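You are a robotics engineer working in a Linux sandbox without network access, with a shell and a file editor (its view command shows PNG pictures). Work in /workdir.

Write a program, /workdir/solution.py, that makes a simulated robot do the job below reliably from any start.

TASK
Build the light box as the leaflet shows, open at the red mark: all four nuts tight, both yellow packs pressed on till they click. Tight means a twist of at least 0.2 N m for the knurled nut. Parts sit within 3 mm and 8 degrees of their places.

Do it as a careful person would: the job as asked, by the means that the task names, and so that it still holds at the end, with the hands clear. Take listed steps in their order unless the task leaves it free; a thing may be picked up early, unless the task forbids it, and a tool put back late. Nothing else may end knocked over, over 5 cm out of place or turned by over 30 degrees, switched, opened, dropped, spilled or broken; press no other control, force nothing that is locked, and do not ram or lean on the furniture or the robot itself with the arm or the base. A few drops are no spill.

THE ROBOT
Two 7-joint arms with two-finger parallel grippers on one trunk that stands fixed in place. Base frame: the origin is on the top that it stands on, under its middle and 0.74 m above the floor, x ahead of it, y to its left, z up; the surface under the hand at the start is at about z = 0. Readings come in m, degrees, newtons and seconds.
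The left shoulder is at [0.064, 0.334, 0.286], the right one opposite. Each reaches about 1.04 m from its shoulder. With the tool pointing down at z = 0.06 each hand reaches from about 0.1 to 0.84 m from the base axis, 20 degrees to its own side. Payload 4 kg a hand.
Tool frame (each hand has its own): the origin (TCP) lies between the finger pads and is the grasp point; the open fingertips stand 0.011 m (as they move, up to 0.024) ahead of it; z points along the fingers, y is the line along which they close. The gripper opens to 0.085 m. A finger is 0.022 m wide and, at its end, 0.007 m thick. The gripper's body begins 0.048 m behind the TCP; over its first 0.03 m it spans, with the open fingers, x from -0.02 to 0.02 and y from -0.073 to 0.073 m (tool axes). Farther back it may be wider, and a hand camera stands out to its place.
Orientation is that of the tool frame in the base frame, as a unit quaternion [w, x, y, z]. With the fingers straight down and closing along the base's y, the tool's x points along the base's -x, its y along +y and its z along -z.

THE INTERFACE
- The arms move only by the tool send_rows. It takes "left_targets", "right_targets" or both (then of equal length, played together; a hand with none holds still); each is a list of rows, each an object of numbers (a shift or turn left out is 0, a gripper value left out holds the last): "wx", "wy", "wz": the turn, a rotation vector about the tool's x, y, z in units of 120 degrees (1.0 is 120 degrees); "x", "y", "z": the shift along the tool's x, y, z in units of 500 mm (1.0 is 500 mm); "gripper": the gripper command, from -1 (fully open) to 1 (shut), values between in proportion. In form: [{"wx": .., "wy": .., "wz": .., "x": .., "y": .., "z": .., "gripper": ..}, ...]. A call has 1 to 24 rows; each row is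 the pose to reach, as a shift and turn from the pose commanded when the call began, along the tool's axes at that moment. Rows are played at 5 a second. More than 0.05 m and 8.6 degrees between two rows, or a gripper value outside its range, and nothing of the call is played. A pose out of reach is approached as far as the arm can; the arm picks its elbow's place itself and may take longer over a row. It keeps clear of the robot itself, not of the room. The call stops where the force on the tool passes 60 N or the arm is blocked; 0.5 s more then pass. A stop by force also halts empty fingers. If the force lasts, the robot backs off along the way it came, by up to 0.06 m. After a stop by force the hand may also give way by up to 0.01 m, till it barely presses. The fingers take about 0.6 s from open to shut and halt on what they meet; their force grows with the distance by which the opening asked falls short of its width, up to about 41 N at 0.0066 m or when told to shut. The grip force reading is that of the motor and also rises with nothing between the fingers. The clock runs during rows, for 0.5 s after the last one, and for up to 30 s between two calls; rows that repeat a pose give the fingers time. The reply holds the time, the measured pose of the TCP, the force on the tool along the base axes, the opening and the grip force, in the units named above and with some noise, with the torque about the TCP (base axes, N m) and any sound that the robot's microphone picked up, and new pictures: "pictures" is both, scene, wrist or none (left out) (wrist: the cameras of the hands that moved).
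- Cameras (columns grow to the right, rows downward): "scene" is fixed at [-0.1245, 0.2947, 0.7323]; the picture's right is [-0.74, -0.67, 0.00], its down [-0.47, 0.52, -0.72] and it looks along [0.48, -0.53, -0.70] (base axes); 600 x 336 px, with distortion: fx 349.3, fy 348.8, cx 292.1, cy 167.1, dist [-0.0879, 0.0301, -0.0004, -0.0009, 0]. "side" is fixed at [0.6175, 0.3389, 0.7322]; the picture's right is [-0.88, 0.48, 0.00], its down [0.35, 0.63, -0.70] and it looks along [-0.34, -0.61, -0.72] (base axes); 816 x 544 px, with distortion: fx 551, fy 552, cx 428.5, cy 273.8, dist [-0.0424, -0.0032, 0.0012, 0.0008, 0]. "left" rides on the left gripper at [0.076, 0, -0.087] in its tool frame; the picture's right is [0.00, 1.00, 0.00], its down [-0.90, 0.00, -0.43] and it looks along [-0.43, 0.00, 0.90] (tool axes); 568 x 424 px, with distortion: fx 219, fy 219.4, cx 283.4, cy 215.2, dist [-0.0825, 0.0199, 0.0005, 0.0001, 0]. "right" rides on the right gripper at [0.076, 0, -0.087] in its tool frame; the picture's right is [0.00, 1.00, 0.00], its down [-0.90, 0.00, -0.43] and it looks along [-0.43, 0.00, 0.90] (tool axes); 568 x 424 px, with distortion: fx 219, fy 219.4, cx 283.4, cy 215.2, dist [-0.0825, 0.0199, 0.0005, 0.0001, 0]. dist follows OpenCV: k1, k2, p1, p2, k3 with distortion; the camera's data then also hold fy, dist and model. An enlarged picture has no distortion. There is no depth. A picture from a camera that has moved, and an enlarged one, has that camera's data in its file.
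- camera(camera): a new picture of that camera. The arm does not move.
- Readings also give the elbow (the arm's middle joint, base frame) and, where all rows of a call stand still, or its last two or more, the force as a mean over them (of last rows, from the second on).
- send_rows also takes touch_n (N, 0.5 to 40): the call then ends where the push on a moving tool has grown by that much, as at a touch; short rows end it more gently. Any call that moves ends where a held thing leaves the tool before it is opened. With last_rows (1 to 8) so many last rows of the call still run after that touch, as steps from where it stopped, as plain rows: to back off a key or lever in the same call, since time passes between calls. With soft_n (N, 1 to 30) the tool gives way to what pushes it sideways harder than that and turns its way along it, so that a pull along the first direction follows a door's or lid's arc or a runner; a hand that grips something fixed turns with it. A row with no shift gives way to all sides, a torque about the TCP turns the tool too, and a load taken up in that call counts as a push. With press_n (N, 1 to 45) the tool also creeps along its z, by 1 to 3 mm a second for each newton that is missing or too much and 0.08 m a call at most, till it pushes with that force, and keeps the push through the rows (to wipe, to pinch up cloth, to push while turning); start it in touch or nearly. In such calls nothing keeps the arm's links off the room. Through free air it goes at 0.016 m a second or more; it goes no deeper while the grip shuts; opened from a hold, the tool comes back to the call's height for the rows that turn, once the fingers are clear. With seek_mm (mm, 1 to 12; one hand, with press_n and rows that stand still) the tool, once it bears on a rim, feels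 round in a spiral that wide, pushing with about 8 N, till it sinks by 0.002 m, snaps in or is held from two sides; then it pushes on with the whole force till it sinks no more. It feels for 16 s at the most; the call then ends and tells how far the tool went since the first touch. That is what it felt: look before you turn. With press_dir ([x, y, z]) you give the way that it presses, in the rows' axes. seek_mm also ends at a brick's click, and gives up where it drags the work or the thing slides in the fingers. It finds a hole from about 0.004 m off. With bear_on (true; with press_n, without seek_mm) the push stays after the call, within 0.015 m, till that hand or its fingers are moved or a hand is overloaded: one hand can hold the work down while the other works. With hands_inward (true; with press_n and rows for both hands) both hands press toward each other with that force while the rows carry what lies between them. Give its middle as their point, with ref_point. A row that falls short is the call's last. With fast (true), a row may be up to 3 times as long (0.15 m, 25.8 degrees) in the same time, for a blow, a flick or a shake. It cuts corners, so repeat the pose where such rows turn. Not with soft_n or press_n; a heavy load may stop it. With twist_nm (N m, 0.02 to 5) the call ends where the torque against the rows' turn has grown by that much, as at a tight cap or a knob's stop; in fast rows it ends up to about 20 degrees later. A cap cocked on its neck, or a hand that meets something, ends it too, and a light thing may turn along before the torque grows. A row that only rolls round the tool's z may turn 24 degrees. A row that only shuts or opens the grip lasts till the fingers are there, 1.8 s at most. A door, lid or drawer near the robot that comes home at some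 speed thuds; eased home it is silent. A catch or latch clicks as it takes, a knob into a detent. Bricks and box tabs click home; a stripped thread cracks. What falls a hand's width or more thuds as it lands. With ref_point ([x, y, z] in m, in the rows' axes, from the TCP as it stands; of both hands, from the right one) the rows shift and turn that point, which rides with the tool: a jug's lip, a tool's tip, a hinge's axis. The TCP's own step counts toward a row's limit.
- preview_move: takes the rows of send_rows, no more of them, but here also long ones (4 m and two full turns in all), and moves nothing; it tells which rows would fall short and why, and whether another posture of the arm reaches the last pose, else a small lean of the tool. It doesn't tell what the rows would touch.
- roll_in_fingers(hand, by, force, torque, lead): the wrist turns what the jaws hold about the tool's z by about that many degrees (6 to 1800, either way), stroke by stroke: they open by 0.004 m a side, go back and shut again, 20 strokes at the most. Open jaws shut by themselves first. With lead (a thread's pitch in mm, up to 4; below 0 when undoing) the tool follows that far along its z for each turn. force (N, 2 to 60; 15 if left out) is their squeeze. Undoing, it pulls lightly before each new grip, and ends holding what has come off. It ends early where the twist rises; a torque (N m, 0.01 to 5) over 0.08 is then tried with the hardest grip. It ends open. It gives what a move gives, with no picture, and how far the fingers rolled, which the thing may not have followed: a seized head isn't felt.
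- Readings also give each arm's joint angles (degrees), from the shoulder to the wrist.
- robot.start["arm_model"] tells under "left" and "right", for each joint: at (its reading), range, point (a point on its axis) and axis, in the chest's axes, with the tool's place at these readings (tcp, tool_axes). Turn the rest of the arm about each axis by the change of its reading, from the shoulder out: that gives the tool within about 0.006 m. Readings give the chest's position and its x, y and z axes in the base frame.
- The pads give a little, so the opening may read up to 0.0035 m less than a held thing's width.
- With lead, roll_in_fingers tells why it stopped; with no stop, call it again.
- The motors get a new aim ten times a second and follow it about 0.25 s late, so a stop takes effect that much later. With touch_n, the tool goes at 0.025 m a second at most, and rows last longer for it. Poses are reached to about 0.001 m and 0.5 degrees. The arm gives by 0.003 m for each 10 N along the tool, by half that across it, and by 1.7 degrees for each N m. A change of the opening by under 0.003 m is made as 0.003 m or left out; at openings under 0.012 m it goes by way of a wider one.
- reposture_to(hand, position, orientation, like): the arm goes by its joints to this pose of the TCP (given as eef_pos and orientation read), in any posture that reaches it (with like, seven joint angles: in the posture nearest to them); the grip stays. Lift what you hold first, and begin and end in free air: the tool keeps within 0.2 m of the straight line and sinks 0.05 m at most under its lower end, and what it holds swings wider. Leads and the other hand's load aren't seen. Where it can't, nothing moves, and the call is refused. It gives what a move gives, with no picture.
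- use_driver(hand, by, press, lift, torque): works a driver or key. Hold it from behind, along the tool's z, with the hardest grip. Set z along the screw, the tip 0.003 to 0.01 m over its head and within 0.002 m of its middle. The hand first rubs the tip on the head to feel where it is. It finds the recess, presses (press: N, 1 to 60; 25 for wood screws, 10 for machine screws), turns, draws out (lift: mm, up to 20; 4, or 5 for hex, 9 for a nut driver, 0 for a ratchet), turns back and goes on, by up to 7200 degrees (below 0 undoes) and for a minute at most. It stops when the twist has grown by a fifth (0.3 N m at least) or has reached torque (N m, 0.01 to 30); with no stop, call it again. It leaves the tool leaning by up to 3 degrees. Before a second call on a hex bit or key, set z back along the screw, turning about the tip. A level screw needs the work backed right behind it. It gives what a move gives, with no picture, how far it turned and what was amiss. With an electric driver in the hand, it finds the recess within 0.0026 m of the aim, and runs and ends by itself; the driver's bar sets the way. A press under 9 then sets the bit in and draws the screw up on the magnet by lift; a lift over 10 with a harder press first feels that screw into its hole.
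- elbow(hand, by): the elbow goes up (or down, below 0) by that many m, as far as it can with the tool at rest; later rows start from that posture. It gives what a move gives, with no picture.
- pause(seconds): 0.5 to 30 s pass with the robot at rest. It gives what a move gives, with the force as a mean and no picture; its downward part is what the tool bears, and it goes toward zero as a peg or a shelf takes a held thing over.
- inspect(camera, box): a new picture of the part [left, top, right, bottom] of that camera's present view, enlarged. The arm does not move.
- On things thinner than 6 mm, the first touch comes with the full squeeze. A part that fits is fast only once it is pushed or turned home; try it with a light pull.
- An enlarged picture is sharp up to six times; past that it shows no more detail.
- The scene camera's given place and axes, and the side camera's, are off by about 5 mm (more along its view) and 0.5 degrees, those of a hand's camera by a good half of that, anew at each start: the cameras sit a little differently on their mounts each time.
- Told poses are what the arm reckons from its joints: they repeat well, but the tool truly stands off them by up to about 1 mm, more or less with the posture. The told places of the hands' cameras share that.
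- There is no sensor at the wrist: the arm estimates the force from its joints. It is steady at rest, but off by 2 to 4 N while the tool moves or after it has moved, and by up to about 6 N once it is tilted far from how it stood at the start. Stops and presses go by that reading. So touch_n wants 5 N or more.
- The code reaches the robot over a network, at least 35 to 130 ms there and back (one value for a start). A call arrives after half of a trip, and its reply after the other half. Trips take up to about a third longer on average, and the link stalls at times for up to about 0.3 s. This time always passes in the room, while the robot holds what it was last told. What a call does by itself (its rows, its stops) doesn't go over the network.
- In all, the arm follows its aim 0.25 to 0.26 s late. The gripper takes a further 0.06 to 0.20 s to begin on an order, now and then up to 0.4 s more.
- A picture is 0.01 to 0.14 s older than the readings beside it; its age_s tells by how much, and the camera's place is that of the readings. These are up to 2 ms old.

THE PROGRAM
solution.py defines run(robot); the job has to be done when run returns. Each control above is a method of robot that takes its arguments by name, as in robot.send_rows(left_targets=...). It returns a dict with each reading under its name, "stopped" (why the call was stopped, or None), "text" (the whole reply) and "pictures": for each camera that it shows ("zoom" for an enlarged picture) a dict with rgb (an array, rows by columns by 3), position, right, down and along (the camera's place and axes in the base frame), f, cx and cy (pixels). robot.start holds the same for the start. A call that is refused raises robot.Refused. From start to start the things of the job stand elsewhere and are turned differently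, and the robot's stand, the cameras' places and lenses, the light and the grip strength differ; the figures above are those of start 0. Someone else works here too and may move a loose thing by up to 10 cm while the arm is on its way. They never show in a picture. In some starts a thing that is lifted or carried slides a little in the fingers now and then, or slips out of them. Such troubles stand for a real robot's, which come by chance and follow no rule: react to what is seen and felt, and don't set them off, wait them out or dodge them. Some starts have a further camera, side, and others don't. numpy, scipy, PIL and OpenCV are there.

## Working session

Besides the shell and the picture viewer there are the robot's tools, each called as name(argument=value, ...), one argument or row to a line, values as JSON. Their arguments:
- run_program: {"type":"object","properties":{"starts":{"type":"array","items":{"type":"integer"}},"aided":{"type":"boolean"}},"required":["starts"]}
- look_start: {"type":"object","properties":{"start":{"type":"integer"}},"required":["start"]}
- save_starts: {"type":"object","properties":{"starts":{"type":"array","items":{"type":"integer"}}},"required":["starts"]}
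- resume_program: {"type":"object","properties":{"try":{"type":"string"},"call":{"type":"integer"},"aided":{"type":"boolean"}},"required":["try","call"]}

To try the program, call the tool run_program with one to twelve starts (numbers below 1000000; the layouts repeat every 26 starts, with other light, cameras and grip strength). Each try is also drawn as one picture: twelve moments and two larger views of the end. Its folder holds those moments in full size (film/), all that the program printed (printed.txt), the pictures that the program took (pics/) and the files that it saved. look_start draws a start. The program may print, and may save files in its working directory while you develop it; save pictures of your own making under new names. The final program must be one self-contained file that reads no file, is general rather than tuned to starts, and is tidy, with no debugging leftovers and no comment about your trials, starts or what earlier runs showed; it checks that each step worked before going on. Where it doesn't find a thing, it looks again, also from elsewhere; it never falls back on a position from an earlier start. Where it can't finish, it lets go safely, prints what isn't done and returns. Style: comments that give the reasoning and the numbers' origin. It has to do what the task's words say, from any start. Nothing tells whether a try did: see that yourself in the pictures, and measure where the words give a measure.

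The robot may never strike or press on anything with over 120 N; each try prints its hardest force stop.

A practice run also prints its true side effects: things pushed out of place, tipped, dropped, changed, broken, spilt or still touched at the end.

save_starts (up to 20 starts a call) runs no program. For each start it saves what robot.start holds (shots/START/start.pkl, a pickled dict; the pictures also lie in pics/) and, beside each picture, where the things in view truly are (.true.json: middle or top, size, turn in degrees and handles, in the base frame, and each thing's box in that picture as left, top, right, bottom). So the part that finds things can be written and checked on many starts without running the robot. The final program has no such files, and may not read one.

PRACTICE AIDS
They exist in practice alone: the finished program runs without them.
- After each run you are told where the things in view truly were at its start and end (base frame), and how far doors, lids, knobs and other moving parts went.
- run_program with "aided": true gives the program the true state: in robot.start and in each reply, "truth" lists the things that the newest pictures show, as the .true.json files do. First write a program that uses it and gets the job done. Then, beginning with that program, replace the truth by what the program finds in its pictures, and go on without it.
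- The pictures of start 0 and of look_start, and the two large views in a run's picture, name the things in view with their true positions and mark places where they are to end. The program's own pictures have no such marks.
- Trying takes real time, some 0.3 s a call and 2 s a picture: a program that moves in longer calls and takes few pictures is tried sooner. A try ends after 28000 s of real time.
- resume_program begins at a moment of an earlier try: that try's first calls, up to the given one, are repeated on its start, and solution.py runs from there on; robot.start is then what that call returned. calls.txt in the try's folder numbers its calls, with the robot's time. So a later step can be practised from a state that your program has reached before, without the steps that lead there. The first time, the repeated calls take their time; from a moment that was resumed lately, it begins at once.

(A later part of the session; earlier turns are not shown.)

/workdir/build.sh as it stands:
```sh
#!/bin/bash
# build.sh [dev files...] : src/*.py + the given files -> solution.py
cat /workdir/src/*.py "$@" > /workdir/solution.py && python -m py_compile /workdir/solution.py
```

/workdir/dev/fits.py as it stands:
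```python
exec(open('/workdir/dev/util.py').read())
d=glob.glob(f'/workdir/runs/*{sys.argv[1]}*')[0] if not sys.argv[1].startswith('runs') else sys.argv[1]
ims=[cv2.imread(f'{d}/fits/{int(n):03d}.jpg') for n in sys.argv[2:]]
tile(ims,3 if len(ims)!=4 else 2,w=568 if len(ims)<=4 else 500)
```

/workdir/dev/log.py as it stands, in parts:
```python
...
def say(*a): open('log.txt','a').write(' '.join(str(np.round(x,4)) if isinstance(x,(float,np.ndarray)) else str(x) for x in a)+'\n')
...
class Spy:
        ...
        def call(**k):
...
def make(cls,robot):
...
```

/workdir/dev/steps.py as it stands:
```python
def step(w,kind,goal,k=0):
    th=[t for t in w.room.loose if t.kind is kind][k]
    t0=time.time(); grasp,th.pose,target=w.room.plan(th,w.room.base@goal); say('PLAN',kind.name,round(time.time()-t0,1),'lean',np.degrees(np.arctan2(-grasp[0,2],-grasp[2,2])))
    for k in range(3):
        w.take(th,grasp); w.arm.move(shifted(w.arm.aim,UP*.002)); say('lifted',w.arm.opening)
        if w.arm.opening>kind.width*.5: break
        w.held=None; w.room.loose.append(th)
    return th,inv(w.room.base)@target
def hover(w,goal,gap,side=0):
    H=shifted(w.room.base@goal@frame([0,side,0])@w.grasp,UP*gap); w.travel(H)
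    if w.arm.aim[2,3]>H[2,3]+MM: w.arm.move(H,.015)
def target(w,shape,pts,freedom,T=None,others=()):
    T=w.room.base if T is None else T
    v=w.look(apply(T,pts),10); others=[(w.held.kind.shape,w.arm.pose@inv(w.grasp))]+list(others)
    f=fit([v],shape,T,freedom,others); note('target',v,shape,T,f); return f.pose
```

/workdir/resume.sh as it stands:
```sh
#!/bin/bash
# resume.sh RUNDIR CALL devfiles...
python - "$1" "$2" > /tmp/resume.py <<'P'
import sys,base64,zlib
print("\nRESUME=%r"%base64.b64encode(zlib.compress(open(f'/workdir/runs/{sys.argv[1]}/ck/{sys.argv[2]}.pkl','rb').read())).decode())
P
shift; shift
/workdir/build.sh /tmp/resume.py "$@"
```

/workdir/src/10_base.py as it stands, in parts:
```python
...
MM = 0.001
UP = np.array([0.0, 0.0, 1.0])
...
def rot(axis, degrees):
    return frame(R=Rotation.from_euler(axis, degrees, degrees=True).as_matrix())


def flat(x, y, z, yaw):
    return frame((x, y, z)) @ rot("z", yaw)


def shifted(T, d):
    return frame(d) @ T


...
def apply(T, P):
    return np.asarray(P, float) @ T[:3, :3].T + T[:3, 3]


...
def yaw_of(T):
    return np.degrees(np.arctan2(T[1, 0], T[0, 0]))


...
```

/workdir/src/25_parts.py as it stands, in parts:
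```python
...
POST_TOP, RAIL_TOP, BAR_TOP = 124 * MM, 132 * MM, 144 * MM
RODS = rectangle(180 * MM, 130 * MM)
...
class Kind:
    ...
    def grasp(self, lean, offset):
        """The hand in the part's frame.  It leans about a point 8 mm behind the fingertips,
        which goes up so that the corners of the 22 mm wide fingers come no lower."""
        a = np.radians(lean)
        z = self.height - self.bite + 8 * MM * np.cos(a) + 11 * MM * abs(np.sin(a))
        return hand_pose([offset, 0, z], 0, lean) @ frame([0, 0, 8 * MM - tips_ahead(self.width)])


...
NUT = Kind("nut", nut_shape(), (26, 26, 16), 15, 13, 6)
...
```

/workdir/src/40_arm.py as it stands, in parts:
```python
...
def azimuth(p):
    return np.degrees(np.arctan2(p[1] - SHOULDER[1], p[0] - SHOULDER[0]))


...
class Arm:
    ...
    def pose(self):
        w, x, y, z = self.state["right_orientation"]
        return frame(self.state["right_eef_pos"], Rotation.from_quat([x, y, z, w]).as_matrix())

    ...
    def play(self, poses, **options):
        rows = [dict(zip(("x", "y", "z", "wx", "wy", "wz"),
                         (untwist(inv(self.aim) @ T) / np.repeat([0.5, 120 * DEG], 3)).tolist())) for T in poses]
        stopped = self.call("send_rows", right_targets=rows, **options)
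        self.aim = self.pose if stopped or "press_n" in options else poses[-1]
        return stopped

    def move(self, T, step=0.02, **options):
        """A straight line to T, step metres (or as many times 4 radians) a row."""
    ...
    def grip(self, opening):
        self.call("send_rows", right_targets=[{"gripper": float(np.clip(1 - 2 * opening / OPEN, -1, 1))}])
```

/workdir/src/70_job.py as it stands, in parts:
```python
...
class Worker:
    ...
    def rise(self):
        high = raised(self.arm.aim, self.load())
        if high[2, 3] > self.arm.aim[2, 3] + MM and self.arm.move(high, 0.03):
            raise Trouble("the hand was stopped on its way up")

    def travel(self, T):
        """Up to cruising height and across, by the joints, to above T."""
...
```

```bash
cd /workdir && L=runs/015_start9/log.txt; grep -E "FIT|short|PLAN|lifted|CHECK" $L | sed 's/ 0.00/ 0/g;s/-0.00/0/g' | cut -c1-90 | pr -2 -t -w 170; sed -n '/nut above/,$p' $L | cut -c1-700
```

```text
PLAN diffuser 0.0 lean -0.0							       FIT 18 gauge free rail q 0.99 n 182 (0 -0.05 0.26 -0.02 -0.15 0.11)
  FIT 0 measure diffuser q 1.00 n 83 (-0.35 1.93 -0.03 -3.27 -0.01 0.37)	       FIT 19 target  q 1.00 n 82 (0.23 0.30 0 0 0 0)
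  FIT 1 measure diffuser q 0.99 n 124 (-0.23 -0.09 0 -0.11 0 0.14)		     short by -0.1
lifted 03									     CHECKPOINT 206 rail done
  FIT 2 gauge diffuser q 0.92 n 125 (-0.09 -0.15 0 0.05 0 -0.11)		     PLAN light bar 0.0 lean -0.0
  FIT 3 gauge free diffuser q 0.91 n 125 (-0.06 -0.16 0.28 0.06 0.02 -0.10)	       FIT 20 measure light bar q 0.99 n 280 (0.68 0.38 0 0 0 0.60)
  FIT 4 target	q 0.93 n 86 (-0.45 -0.57 0 0 0 0.61)				       FIT 21 measure light bar q 0.98 n 280 (-0.11 -0.10 0 0 0 -0.01)
short by 0.2781									     lifted 0.0241
CHECKPOINT 145 diffuser done							       FIT 22 gauge light bar q 0.91 n 280 (-0.13 0.14 0 0.14 0 0.07)
PLAN diffuser 0.0 lean -6.0							       FIT 23 gauge free light bar q 0.99 n 280 (-0.18 0.03 0.87 0.06 -0.50 -0.01)
  FIT 5 measure diffuser q 1.00 n 63 (0.06 -1.88 0.04 -5.13 -0.01 0.44)		       FIT 24 target  q 0.97 n 66 (0.36 0.55 0 0 0 0)
  FIT 6 measure diffuser q 0.96 n 122 (0.01 3.04 0.02 1.56 0 0.09)		     short by 2.3791
lifted 03									     CHECKPOINT 226 light bar done
  FIT 7 gauge diffuser q 0.88 n 103 (-0.25 -0.23 0 0.01 0 0.07)			     PLAN light bar 0.1 lean -6.0
  FIT 8 gauge free diffuser q 0.90 n 103 (2.68 -0.25 1.90 0.01 -1.38 0.06)	       FIT 25 measure light bar q 0.99 n 280 (-0.09 0.38 0 0 0 0.57)
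  FIT 9 target	q 0.87 n 82 (0.05 0.26 0 0 0 0.36)				       FIT 26 measure light bar q 0.97 n 280 (0.08 -0.09 0 0 0 0.04)
short by -0.2104								     lifted 0.0241
CHECKPOINT 166 diffuser done							       FIT 27 gauge light bar q 0.89 n 280 (-0.04 0.08 0 -0.02 0 -0.04)
PLAN rail 0.0 lean -0.0								       FIT 28 gauge free light bar q 0.92 n 280 (-0.04 0.10 -0.45 0 -0.45 -0.04)
  FIT 10 measure rail q 1.00 n 182 (0.13 -0.24 0 0 0 -0.10)			       FIT 29 target  q 1.00 n 66 (-0.05 0.47 0 0 0 0)
  FIT 11 measure rail q 0.84 n 182 (0.29 -0.16 0 0 0 -0.02)			     short by 0.2
lifted 0.0241									     CHECKPOINT 246 light bar done
  FIT 12 gauge rail q 0.96 n 182 (-0.04 -0.14 0 0.11 0 -0.11)			     PLAN nut 0.3 lean 6.0
  FIT 13 gauge free rail q 0.98 n 182 (0.07 -0.14 0.26 0.05 -0.35 -0.10)	       FIT 30 measure nut q 0.89 n 116 (-0.79 0.20 0 0 0 0)
  FIT 14 target	 q 1.00 n 82 (0.41 -0.11 0 0 0 0)				       FIT 31 measure nut q 0.73 n 118 (-0.12 -0.18 0 0 0 0)
short by 0.1004									     lifted 0.0255
CHECKPOINT 186 rail done							       FIT 32 gauge nut q 0.62 n 116 (-0.24 -0.12 0 0.09 0 0)
PLAN rail 0.0 lean -0.0								       FIT 33 gauge free nut q 0.69 n 118 (0.68 -0.05 0.89 0.11 -0.17 0)
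  FIT 15 measure rail q 1.00 n 182 (0.58 -0.21 0 0 0 -0.12)			       FIT 34 target  q 0.95 n 42 (0.39 0.26 0 0 0 0)
  FIT 16 measure rail q 0.84 n 182 (-0.20 -0.19 0 0 0 0.03)			     CHECKPOINT 261 nut above
lifted 0.0241									     CHECKPOINT 263 nut touch
  FIT 17 gauge rail q 0.97 n 182 (-0.05 -0.01 0 -0.02 0 0.08)
CHECKPOINT 261 nut above
262 send 13 {'touch_n': 5} t 420.5 p 350.2 49.6 177.6 F [-0.2, 1.6, 0.9] T [-0.24, 0.06, -0.01] w 25.5 41.9 stopped in row 11 (right hand): the force on the tool changed by as much as was asked; the commanded pose now  
above seat 6.5951
CHECKPOINT 263 nut touch
264 roll 0 {'by': 720, 'lead': 1.0, 'torque': 0.3} t 472.8 p 350.0 50.1 174.5 F [-0.1, 2.5, -0.6] T [-0.5, -0.04, 0.13] w 38.9 0.0  fingers rolled: 720.0 strokes: 5
above seat 3.4951
clock: 472.8
left_eef_pos: [0.3003, 0.5497, 0.36]
left_orientation: [-0.001, 0.94, 0.342, 0.001]
left_contact_force: [0.8, -0.1, 0.7]
left_mean force: [0.86, -0.08, 0.72]
left_wrist_torque: [-0.06, 0.13, 0.07]
left_grip_width: 0.0851
left_grip_force: 0.0
left_joint angles: [-36.2, 1.6, 6.6, 95.2, -0.1, 83.2, 2.8]
left_elbow: [0.0669, 0.342, 0.7059]
right_eef_pos: [0.35, 0.0501, 0.1745]
right_orientation: [0.035, 0.706, -0.706, 0.039]
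right_contact_force: [-0.1, 2.5, -0.6]
right_mean force: [0.27, 2.0, -1.21]
right_wrist_torque: [-0.5, -0.04, 0.13]
right_grip_width: 0.0389
right_grip_force: 0.0
right_joint angles: [75.1, 35.5, 33.0, 87.5, -15.2, 66.6, -129.9]
right_elbow: [0.1299, -0.0929, 0.626]
chest position: [-0.0, 0.0001, 0.2859]
chest axes: [[1.0, 0.0, 0.0], [0.0, 1.0, 0.0], [0.0, 0.0, 1.0]]
fingers rolled: 720.0
strokes: 5
266 roll 0 {'by': 720, 'lead': 1.0, 'torque': 0.3} t 534.2 p 350.2 49.0 170.9 F [0.1, 2.2, -1.0] T [-0.5, -0.02, -0.08] w 38.5 0.0  fingers rolled: 720.0 strokes: 5
above seat -0.1049
268 roll 0 {'by': 720, 'lead': 1.0, 'torque': 0.3} t 596.0 p 349.9 48.9 168.9 F [0.3, 0.9, -1.6] T [-0.16, -0.01, 0.05] w 38.5 0.1  fingers rolled: 720.0 strokes: 5
above seat -2.1049
270 roll 0 {'by': 720, 'lead': 1.0, 'torque': 0.3} t 608.2 p 350.1 49.0 168.6 F [0.5, 0.4, -1.6] T [-0.22, 0.03, 0.14] w 38.5 0.0 the twist at the wrist rose to the torque asked for fingers rolled: 2.0 strokes: 2 stopped: the twist at the wrist rose to the torque asked for
above seat -2.4049
272 roll 0 {'by': 720, 'lead': 1.0, 'torque': 0.3} t 619.7 p 350.3 49.2 168.5 F [0.2, 1.2, 0.0] T [-0.17, -0.12, 0.08] w 38.5 0.0 the twist at the wrist rose to the torque asked for fingers rolled: 1.0 strokes: 2 stopped: the twist at the wrist rose to the torque asked for
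above seat -2.5049
274 roll 0 {'by': 720, 'lead': 1.0, 'torque': 0.3} t 631.2 p 350.4 49.4 168.5 F [0.1, 0.4, -0.6] T [-0.05, -0.02, 0.01] w 38.5 0.1 the twist at the wrist rose to the torque asked for fingers rolled: 1.0 strokes: 2 stopped: the twist at the wrist rose to the torque asked for
above seat -2.5049
```

View /workdir/runs/015_start9/film.png

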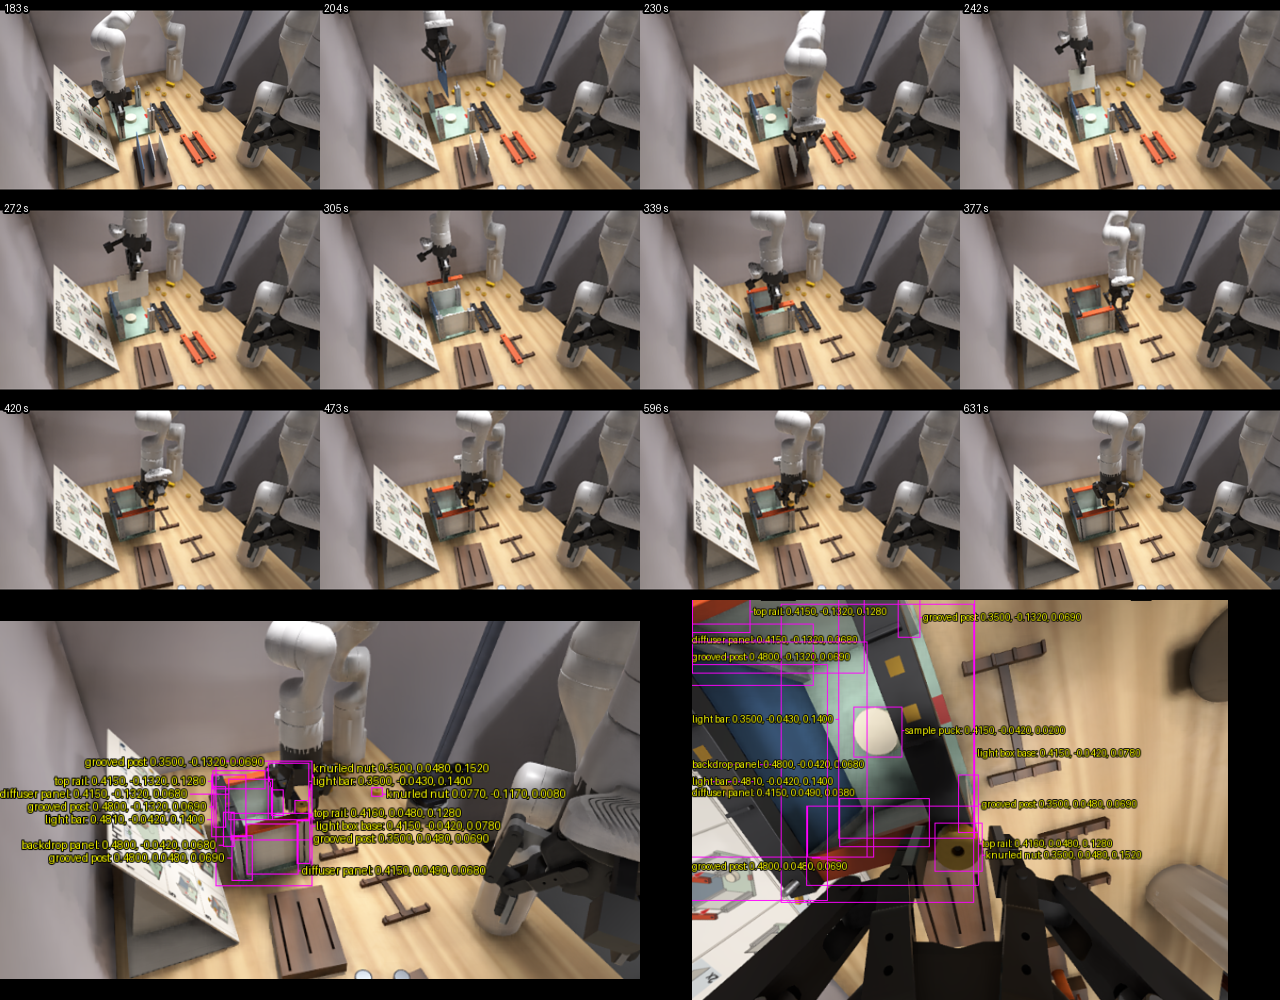

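```bash
cd /workdir && sed -n '/FIT 24/,/CHECKPOINT 226/p' runs/015_start9/log.txt | cut -c1-170; python dev/fits.py 015_start9 5 6 11 23 24 31 32 33 34
```

```text
  FIT 24 target  q 0.97 n 66 (0.36 0.55 0.00 0.00 0.00 0.00)
221 send 6  t 363.9 p 480.8 -41.5 201.0 F [0.3, 1.4, -0.9] T [-0.32, 0.06, -0.02] w 24.1 41.4  
222 send 2  t 364.9 p 480.3 -41.3 185.0 F [-0.3, 2.0, -1.2] T [-0.38, -0.3, 0.14] w 24.1 41.6  
223 send 9 {'touch_n': 5} t 367.3 p 480.3 -41.3 176.3 F [-0.9, 1.1, -1.6] T [-0.31, -0.14, 0.0] w 24.1 41.8  
224 send 7 {'touch_n': 8} t 369.8 p 481.2 -41.4 159.5 F [0.8, 1.3, -0.2] T [-0.13, 0.06, -0.12] w 24.1 42.1 stopped in row 7 (right hand): the force on the tool changed b
short by 2.3791
225 send 1  t 370.8 p 481.0 -41.5 159.3 F [0.2, 1.3, 0.1] T [-0.27, 0.04, -0.21] w 34.0 0.0  
226 send 2  t 371.8 p 480.2 -41.3 219.1 F [0.4, 1.9, -1.8] T [-0.38, 0.01, 0.17] w 34.0 0.0  
CHECKPOINT 226 light bar done
```

View /workdir/view/s1.png

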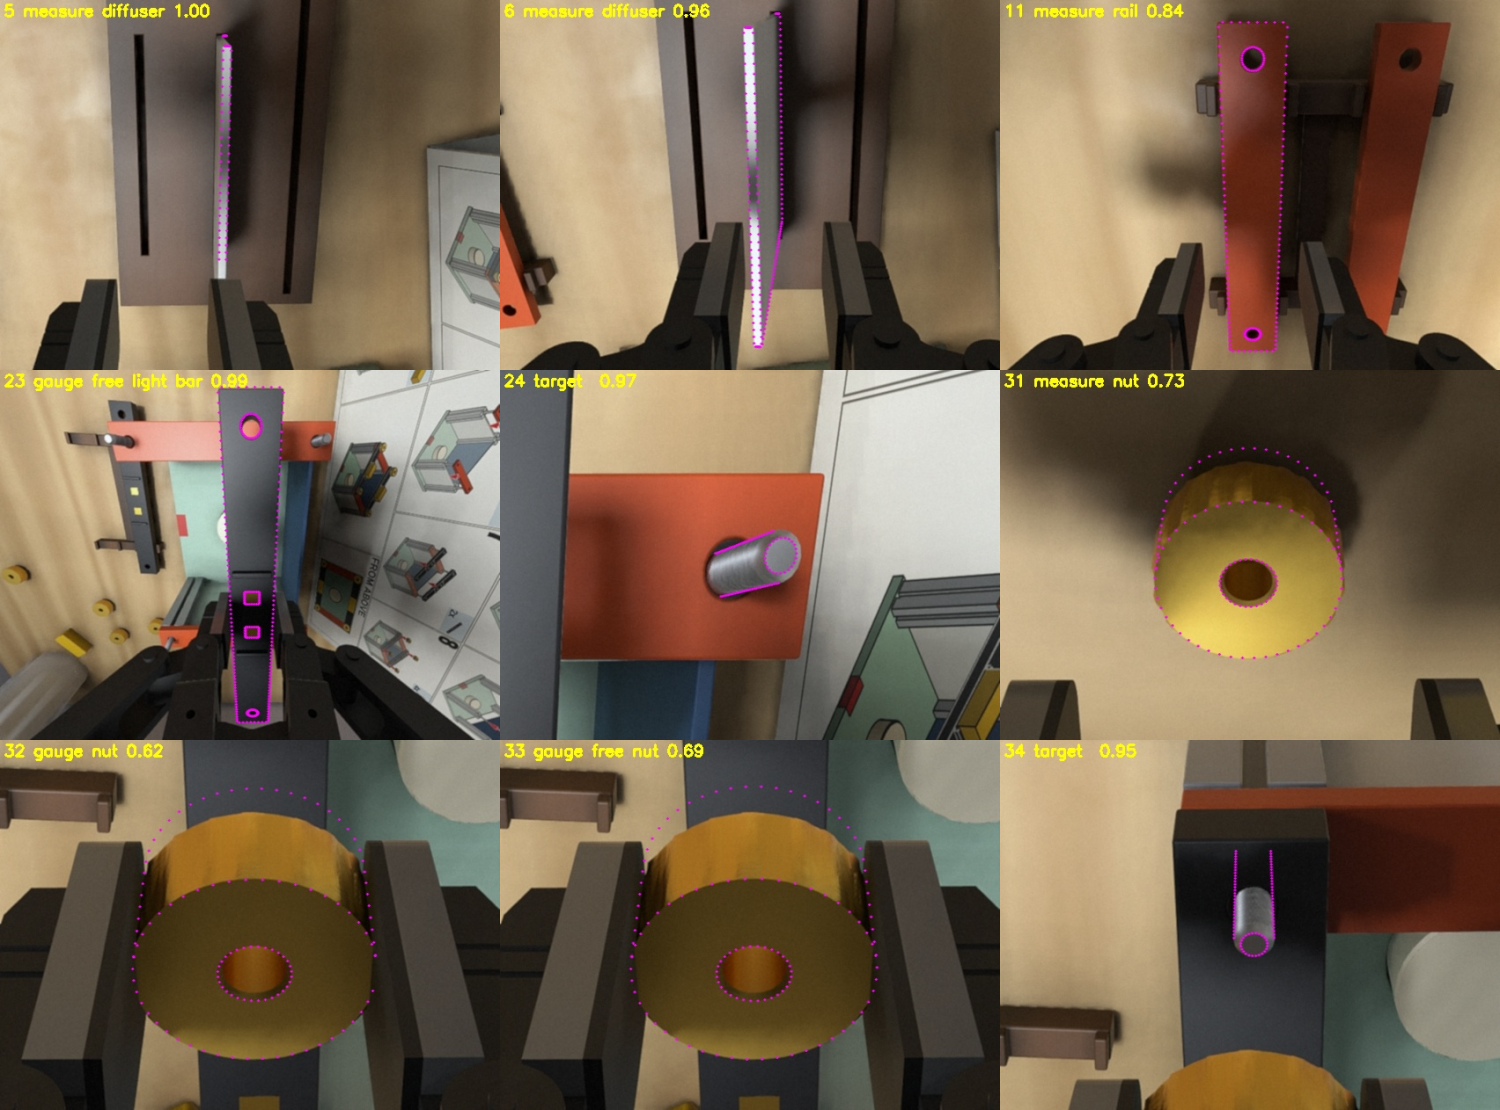

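```bash
cd /workdir && cat > dev/x8.py <<'E'
def run(robot):
    w=make(Worker,robot); a=w.arm; a.aim=a.pose; w.held=None
    def nutyaw():
        r=robot.camera(camera='right'); return [t['yaw'] for t in r['truth'] if t['name']=='knurled nut' and t['centre'][2]>.1]
    P=apply(w.room.base,[*RODS[0],BAR_TOP]); w.rise()
    H=flat(*P,azimuth(P))@NUT.grasp(0,0); w.travel(H); a.move(shifted(H,UP*.02),.01); a.move(H,.004,touch_n=6)
    a.call('pause',seconds=1); say('FREE',nutyaw())
    a.grip(0)
    for d in (0,1,2,3,4,6,8,10,13,16,20,25,30,20,10):
        a.play([H@rot('z',d)]); a.call('pause',seconds=.5); say('TURN',d,'hand',round(yaw_of(H)-yaw_of(a.pose),1),nutyaw(),a.state['right_wrist_torque'],[l for l in a.state['text'].split('\n') if not l.startswith(('left','right','chest','clock'))])
    a.grip(.04); a.call('pause',seconds=.5); say('FREE',a.state['right_wrist_torque'])
    for d in (24,48,72,96,120,144,0): a.move(H@rot('z',d),.1); say('ROLL',d,a.state['right_joint angles'],a.state['right_elbow'],a.state['right_wrist_torque'])
    a.grip(0)
    for d in (2,4,6,8):
        a.play([shifted(H,[0,d*MM,0])]); say('PUSH',d,a.force,a.pose[:3,3])
    a.play([H]); a.grip(.04); w.rise()
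E
./resume.sh 015_start9 263 dev/log.py dev/steps.py dev/x8.py
```

```text
(no output)
```

resume_program(
  try="015_start9",
  call=271,
  aided=true,
)

```text
start 9: the program ran to its end; ended at 679 s after 71 calls; force stops 0; side effects: none; picture: runs/016_start9/film.png
truly, at the start (base frame, m): light box base middle [0.415, -0.042, 0.078], turned -90.0 degrees; grooved post middle [0.471, -0.183, 0.065], turned -86.0 degrees; grooved post middle [0.476, -0.253, 0.065], turned -86.0 degrees; grooved post middle [0.407, -0.188, 0.065], turned -86.0 degrees; grooved post middle [0.413, -0.258, 0.065], turned -86.0 degrees; diffuser panel middle [0.378, 0.231, 0.059], turned -100.0 degrees; diffuser panel middle [0.417, 0.224, 0.059], turned -100.0 degrees; backdrop panel middle [0.456, 0.217, 0.059], turned -100.0 degrees; sample puck middle [0.507, -0.387, 0.012], turned -165.0 degrees; top rail middle [0.19, 0.212, 0.016], turned -92.0 degrees; light bar middle [0.238, -0.005, 0.02], turned -94.0 degrees; top rail middle [0.246, 0.21, 0.016], turned -92.0 degrees; light bar middle [0.292, -0.008, 0.02], turned -94.0 degrees; knurled nut middle [0.19, -0.179, 0.008], turned -151.0 degrees; knurled nut middle [0.077, -0.117, 0.008], turned 176.0 degrees; knurled nut middle [0.271, -0.219, 0.008], turned -174.0 degrees
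truly, at the end (base frame, m): light box base middle [0.414, -0.041, 0.078], turned -91.0 degrees; grooved post middle [0.351, 0.051, 0.069], turned -91.0 degrees; grooved post middle [0.347, -0.129, 0.069], turned -91.0 degrees; grooved post middle [0.477, -0.132, 0.069], turned -91.0 degrees; grooved post middle [0.48, 0.048, 0.069], turned -91.0 degrees; diffuser panel middle [0.412, -0.13, 0.068], turned 179.0 degrees; diffuser panel middle [0.416, 0.05, 0.068], turned 179.0 degrees; backdrop panel middle [0.479, -0.041, 0.068], turned -91.0 degrees; sample puck middle [0.414, -0.04, 0.02], turned 179.0 degrees; top rail middle [0.412, -0.13, 0.128], turned 179.0 degrees; light bar middle [0.238, -0.004, 0.02], turned -93.0 degrees; top rail middle [0.416, 0.048, 0.128], turned 179.0 degrees; light bar middle [0.349, -0.04, 0.14], turned -92.0 degrees; knurled nut middle [0.19, -0.179, 0.008], turned -151.0 degrees; knurled nut middle [0.077, -0.117, 0.008], turned 176.0 degrees; knurled nut middle [0.351, 0.051, 0.152], turned -104.0 degrees
```

```bash
cd /workdir && grep -E "TURN|FREE|ROLL|PUSH" runs/016_start9/log.txt; ls runs/016_start9; wc -l src/* dev/*
```

```text
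FREE [-109.0]
TURN 0 hand 0.1 [-109.0] [-0.05, 0.32, 0.18] []
TURN 1 hand 0.9 [-110.0] [-0.06, 0.27, 0.27] []
TURN 2 hand 2.0 [-110.0] [0.11, 0.42, -0.09] []
TURN 3 hand 3.0 [-110.0] [-0.15, 0.13, -0.26] []
TURN 4 hand 4.0 [-110.0] [-0.2, -0.03, 0.18] []
TURN 6 hand 6.0 [-110.0] [-0.37, 0.16, -0.2] []
TURN 8 hand 8.1 [-110.0] [-0.15, 0.1, 0.11] []
TURN 10 hand 10.1 [-110.0] [-0.65, 0.01, 0.1] []
TURN 13 hand 13.4 [-110.0] [-0.58, 0.17, 0.07] []
TURN 16 hand 16.3 [-110.0] [-0.59, 0.13, 0.22] []
TURN 20 hand 19.6 [-110.0] [-0.43, -0.09, 0.41] []
TURN 25 hand 24.4 [-113.0] [-0.05, 0.09, 0.16] []
TURN 30 hand 29.7 [-117.0] [-0.08, 0.09, 0.39] []
TURN 20 hand 20.6 [-114.0] [0.07, 0.3, -0.18] []
TURN 10 hand 10.2 [-104.0] [-0.34, 0.15, -0.28] []
FREE [-0.18, 0.22, -0.01]
ROLL 24 [61.3, 30.4, 13.7, 92.7, -8.3, 57.9, -16.5] [0.1681, -0.1449, 0.6481] [-0.47, 0.13, 0.04]
ROLL 48 [64.9, 30.7, 19.3, 93.0, -11.7, 58.3, -37.5] [0.157, -0.1362, 0.6461] [-0.11, -0.06, 0.05]
ROLL 72 [68.6, 31.5, 25.1, 92.7, -15.1, 59.4, -58.6] [0.1469, -0.126, 0.6431] [-0.32, -0.09, 0.09]
ROLL 96 [72.4, 32.2, 30.9, 93.0, -18.4, 60.0, -79.6] [0.1349, -0.1151, 0.6399] [-0.59, 0.18, 0.14]
ROLL 120 [76.7, 33.7, 38.3, 93.3, -23.1, 61.1, -99.3] [0.1209, -0.101, 0.6339] [-0.49, -0.04, -0.03]
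ROLL 144 [80.2, 35.0, 44.2, 93.6, -26.8, 62.3, -120.1] [0.1089, -0.0901, 0.628] [-0.42, 0.02, -0.06]
ROLL 0 [14.6, 51.3, -72.5, 91.1, 50.5, 75.6, -41.8] [0.3769, -0.2581, 0.5542] [-0.45, -0.12, 0.02]
PUSH 2 [-0.1 -2.6 -0.6] [0.3502 0.0484 0.171 ]
PUSH 4 [-1.1 -4.6  0.5] [0.3503 0.0485 0.171 ]
PUSH 6 [-3.2 -7.4  1.4] [0.3503 0.0492 0.1711]
PUSH 8 [-1.7 -9.5  2. ] [0.3505 0.0509 0.1712]
calls.txt
film
film.png
log.txt
pics
printed.txt
solution.py
   76 src/10_base.py
   70 src/20_shapes.py
  112 src/25_parts.py
  176 src/30_vision.py
  108 src/40_arm.py
   96 src/60_plan.py
  169 src/70_job.py
   37 dev/colstat.py
    4 dev/fits.py
   13 dev/layouts.py
  234 dev/layouts.txt
   70 dev/lib0.py
   63 dev/log.py
   14 dev/sheet.py
   15 dev/steps.py
   26 dev/t_cal.py
   29 dev/t_dims.py
   55 dev/t_dims2.py
   17 dev/topdown.py
   56 dev/util.py
   31 dev/x1.py
   31 dev/x2.py
   70 dev/x3.py
   20 dev/x4.py
   20 dev/x5.py
   17 dev/x6.py
   28 dev/x7.py
   16 dev/x8.py
 1673 total
```

```bash
cd /workdir && cat src/10_base.py src/20_shapes.py src/25_parts.py
```

```text
import cv2
import numpy as np
from scipy.optimize import least_squares
from scipy.spatial.transform import Rotation

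MM = 0.001
UP = np.array([0.0, 0.0, 1.0])


class Trouble(Exception):
    """A step went wrong in a way that its caller may try again."""


# ---------------------------------------------------------------- geometry

def frame(p=(0, 0, 0), R=None):
    T = np.eye(4)
    T[:3, 3] = p
    if R is not None:
        T[:3, :3] = R
    return T


def rot(axis, degrees):
    return frame(R=Rotation.from_euler(axis, degrees, degrees=True).as_matrix())


def flat(x, y, z, yaw):
    return frame((x, y, z)) @ rot("z", yaw)


def shifted(T, d):
    return frame(d) @ T


def inv(T):
    return frame(-T[:3, :3].T @ T[:3, 3], T[:3, :3].T)


def apply(T, P):
    return np.asarray(P, float) @ T[:3, :3].T + T[:3, 3]


def twist(v):
    """Six numbers (shift in m, rotation vector in rad) as a frame."""
    return frame(v[:3], Rotation.from_rotvec(v[3:]).as_matrix())


def untwist(T):
    return np.r_[T[:3, 3], Rotation.from_matrix(T[:3, :3]).as_rotvec()]


def yaw_of(T):
    return np.degrees(np.arctan2(T[1, 0], T[0, 0]))


def tilt_of(T):
    return np.degrees(np.arccos(np.clip(T[2, 2], -1, 1)))


def wrap(angle, period=360.0):
    return (angle + period / 2) % period - period / 2


def apart(A, B):
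    return np.linalg.norm(A[:2, 3] - B[:2, 3])


def unit(v):
    return v / np.maximum(np.linalg.norm(v, axis=-1, keepdims=True), 1e-12)


def hand_pose(p, yaw, lean=0.0):
    """Fingers down, the hand camera on the side that yaw points to; lean tips
    the wrist toward the camera's side, about the line along which the jaws close."""
    return flat(*p, yaw) @ rot("y", lean) @ rot("x", 180)


# ---------------------------------------------------------------- shapes

def rectangle(lx, ly, x=0.0, y=0.0):
    return np.array([(-1, -1), (1, -1), (1, 1), (-1, 1)]) * [lx / 2, ly / 2] + [x, y]


def circle(diameter, x=0.0, y=0.0, n=24):
    a = np.arange(n) * 2 * np.pi / n
    return np.c_[np.cos(a), np.sin(a)] * diameter / 2 + [x, y]


class Solid:
    """An upright convex prism; it hides what is behind it and must not be run into."""

    def __init__(self, outline, z0, z1):
        side = np.roll(outline, -1, 0) - outline
        out = unit(np.c_[side[:, 1], -side[:, 0], np.zeros(len(side))])
        self.normals = np.vstack([out, UP, -UP])
        self.offsets = np.r_[(out[:, :2] * outline).sum(1), z1, -z0]

    def distance(self, P):
        return (P @ self.normals.T - self.offsets).max(-1)

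    def hides(self, eye, P, grow):
        start = self.normals @ eye - self.offsets - grow
        rate = (P - eye) @ self.normals.T
        t = -start / np.where(np.abs(rate) < 1e-9, 1e-9, rate)
        enter = np.where(rate < 0, t, -np.inf).max(1)
        leave = np.where(rate >= 0, t, np.inf).min(1)
        return (enter < leave) & (enter < 1) & (leave > 0)


class Shape:
    """A part as solids and as points along its edges, each with the edge's
    direction and the normals of the two faces that meet there.  The origin is
    the middle of the underside, x runs along the length."""

    def __init__(self):
        self.solids = []
        self.points = np.zeros((0, 4, 3))

    def edge(self, a, b, face1, face2, step):
        a, b = np.array(a, float), np.array(b, float)
        n = max(1, round(np.linalg.norm(b - a) / step))
        new = [(a + (b - a) * (i + 0.5) / n, unit(b - a), face1, face2) for i in range(n)]
        self.points = np.concatenate([self.points, np.array(new, float)])
        return self

    def rim(self, outline, z, step, up=1, out=1):
        """The edge round a top (up=1) or bottom face; out=-1 for a hole, 0 for a print."""
        for a, b in zip(outline, np.roll(outline, -1, 0)):
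            side = unit(np.array([b[1] - a[1], a[0] - b[0], 0])) * out if out else UP
            self.edge([*a, z], [*b, z], UP * up, side, step)
        return self

    def solid(self, outline, z0, z1):
        self.solids.append(Solid(outline, z0, z1))
        return self

    def sides(self, outline, z0, z1, step):
        faces = Solid(outline, z0, z1).normals[:-2]
        for i, corner in enumerate(outline):
            self.edge([*corner, z0], [*corner, z1], faces[i], faces[i - 1], step)
        return self

    def block(self, outline, z0, z1, step):
        self.solid(outline, z0, z1).rim(outline, z1, step).rim(outline, z0, step, up=-1)
        return self.sides(outline, z0, z1, step)


# Sizes were measured in enlarged pictures, heights also by touch.  Edges are a little
# rounded, so that a block's outline looks half a millimetre smaller than the block.
ROUNDED = 0.5 * MM
PLATE, RECESS_FLOOR, ROD_TOP = 14 * MM, 8 * MM, 156 * MM
POST_TOP, RAIL_TOP, BAR_TOP = 124 * MM, 132 * MM, 144 * MM
RODS = rectangle(180 * MM, 130 * MM)


def box_shape(length, width, height, step):
    return Shape().block(rectangle(length - ROUNDED, width - ROUNDED), 0, height, step)


def round_shape(diameter, height, chamfer=0.0):
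    side = circle(diameter, n=48)
    shape = Shape().solid(side, 0, height - chamfer).sides(side, chamfer, height - chamfer, 2 * MM)
    return shape.rim(circle(diameter - 2 * chamfer, n=48), height, 5 * MM).rim(side, chamfer, 5 * MM, up=-1)


def plate_shape():
    shape = box_shape(0.21, 0.16, PLATE, 6 * MM)
    for x, y in RODS:
        shape.solid(rectangle(8 * MM, 8 * MM, x, y), 0, ROD_TOP)
    return shape


def rods_shape(places):
    """The rods' threaded ends: 6 mm thick, chamfered to 4 mm."""
    shape = Shape()
    for x, y in places:
        thread = circle(6 * MM, x, y)
        shape.solid(thread, 0, ROD_TOP - 1.5 * MM).sides(thread, POST_TOP, ROD_TOP - 1.5 * MM, MM)
        shape.rim(circle(4 * MM, x, y), ROD_TOP, MM)
    return shape


def post_shape():
    half, groove, core, height = 12 * MM, 2.25 * MM, 7.6 * MM, 110 * MM
    side = np.array([(-half, -half), (-groove, -half), (-groove, -core), (groove, -core), (groove, -half)])
    section = np.vstack([side @ rot("z", -a)[:2, :2] for a in (0, 90, 180, 270)])
    shape = Shape().solid(rectangle(2 * half, 2 * half), 0, height)
    shape.rim(section, height, 1.5 * MM).rim(rectangle(8.7 * MM, 8.7 * MM), height, 1.5 * MM, out=-1)
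    shape.rim(section, 0, 1.5 * MM, up=-1)
    faces = shape.solids[0].normals[:4]
    for i in range(4):
        for k, other in ((0, faces[i - 1]), (1, faces[i]), (4, faces[i])):
            shape.edge([*section[5 * i + k], 0], [*section[5 * i + k], height], faces[i], other, 6 * MM)
    return shape


def panel_shape(length, height=108 * MM):
    """Seen edge on, a panel shows its length only by its short edges, so these get more points."""
    shape = box_shape(length, 3.3 * MM, height, 3 * MM)
    for x in (-1, 1):
        for z, up in ((0, -UP), (height, UP)):
            end = x * (length - ROUNDED) / 2
            shape.edge([end, -MM, z], [end, MM, z], up, [x, 0, 0], 0.25 * MM)
    return shape


def strip_shape(length, height):
    shape = box_shape(length, 24 * MM, height, 3 * MM)
    for x in (-1, 1):
        shape.rim(circle(8 * MM, x * (length / 2 - 12 * MM), n=16), height, MM, out=-1)
    return shape


def bar_shape():
    shape = strip_shape(204 * MM, 12 * MM)
    for x in (-1, 1):
        shape.rim(rectangle(8 * MM, 8 * MM, x * 12 * MM), 12 * MM, MM, out=0)
    return shape


def nut_shape():
    return round_shape(26 * MM, 16 * MM).rim(circle(8 * MM, n=16), 16 * MM, MM, out=-1)


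class Kind:
    """A kind of part.  It looks the same after a turn by symmetry (a fine step stands for
    round); it is gripped across its width, bite below its top, with the jaws open by spare
    a side, and at one of offsets along its length."""

    def __init__(self, name, shape, size, symmetry, bite, spare, offsets=(0,)):
        self.name, self.shape, self.symmetry = name, shape, symmetry
        self.length, self.width, self.height = np.array(size) * MM
        self.bite, self.offsets = bite * MM, np.array(offsets) * MM
        self.opening = self.width + 2 * spare * MM
        self.round = symmetry < 90
        self.corners = np.array([(x, y, z) for x, y in rectangle(self.length, self.width) for z in (0, self.height)])

    def grasp(self, lean, offset):
        """The hand in the part's frame.  It leans about a point 8 mm behind the fingertips,
        which goes up so that the corners of the 22 mm wide fingers come no lower."""
        a = np.radians(lean)
        z = self.height - self.bite + 8 * MM * np.cos(a) + 11 * MM * abs(np.sin(a))
        return hand_pose([offset, 0, z], 0, lean) @ frame([0, 0, 8 * MM - tips_ahead(self.width)])


PUCK = Kind("puck", round_shape(0.05, 0.024, MM), (50, 50, 24), 15, 15, 7)
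POST = Kind("post", post_shape(), (24, 24, 110), 90, 26, 7)
BACKDROP = Kind("backdrop", panel_shape(0.164), (164, 3, 108), 180, 28, 9, (20,))
DIFFUSER = Kind("diffuser", panel_shape(0.114), (114, 3, 108), 180, 28, 9)
RAIL = Kind("rail", strip_shape(0.154, 0.008), (154, 24, 8), 180, 7.5, 5)
BAR = Kind("light bar", bar_shape(), (204, 24, 12), 180, 10, 5, (0, -20, 20, -42, 42))
NUT = Kind("nut", nut_shape(), (26, 26, 16), 15, 13, 6)
PACK = Kind("pack", box_shape(0.05, 0.022, 0.016, 2 * MM), (50, 22, 16), 180, 12, 6)
BASE = plate_shape()
RECESS = Shape().rim(circle(51.5 * MM, n=48), PLATE, 5 * MM, out=-1)
PANELS = BACKDROP, DIFFUSER
SLOT = Shape().solid(rectangle(0.18, 0.04), -0.005, 0.022)
```

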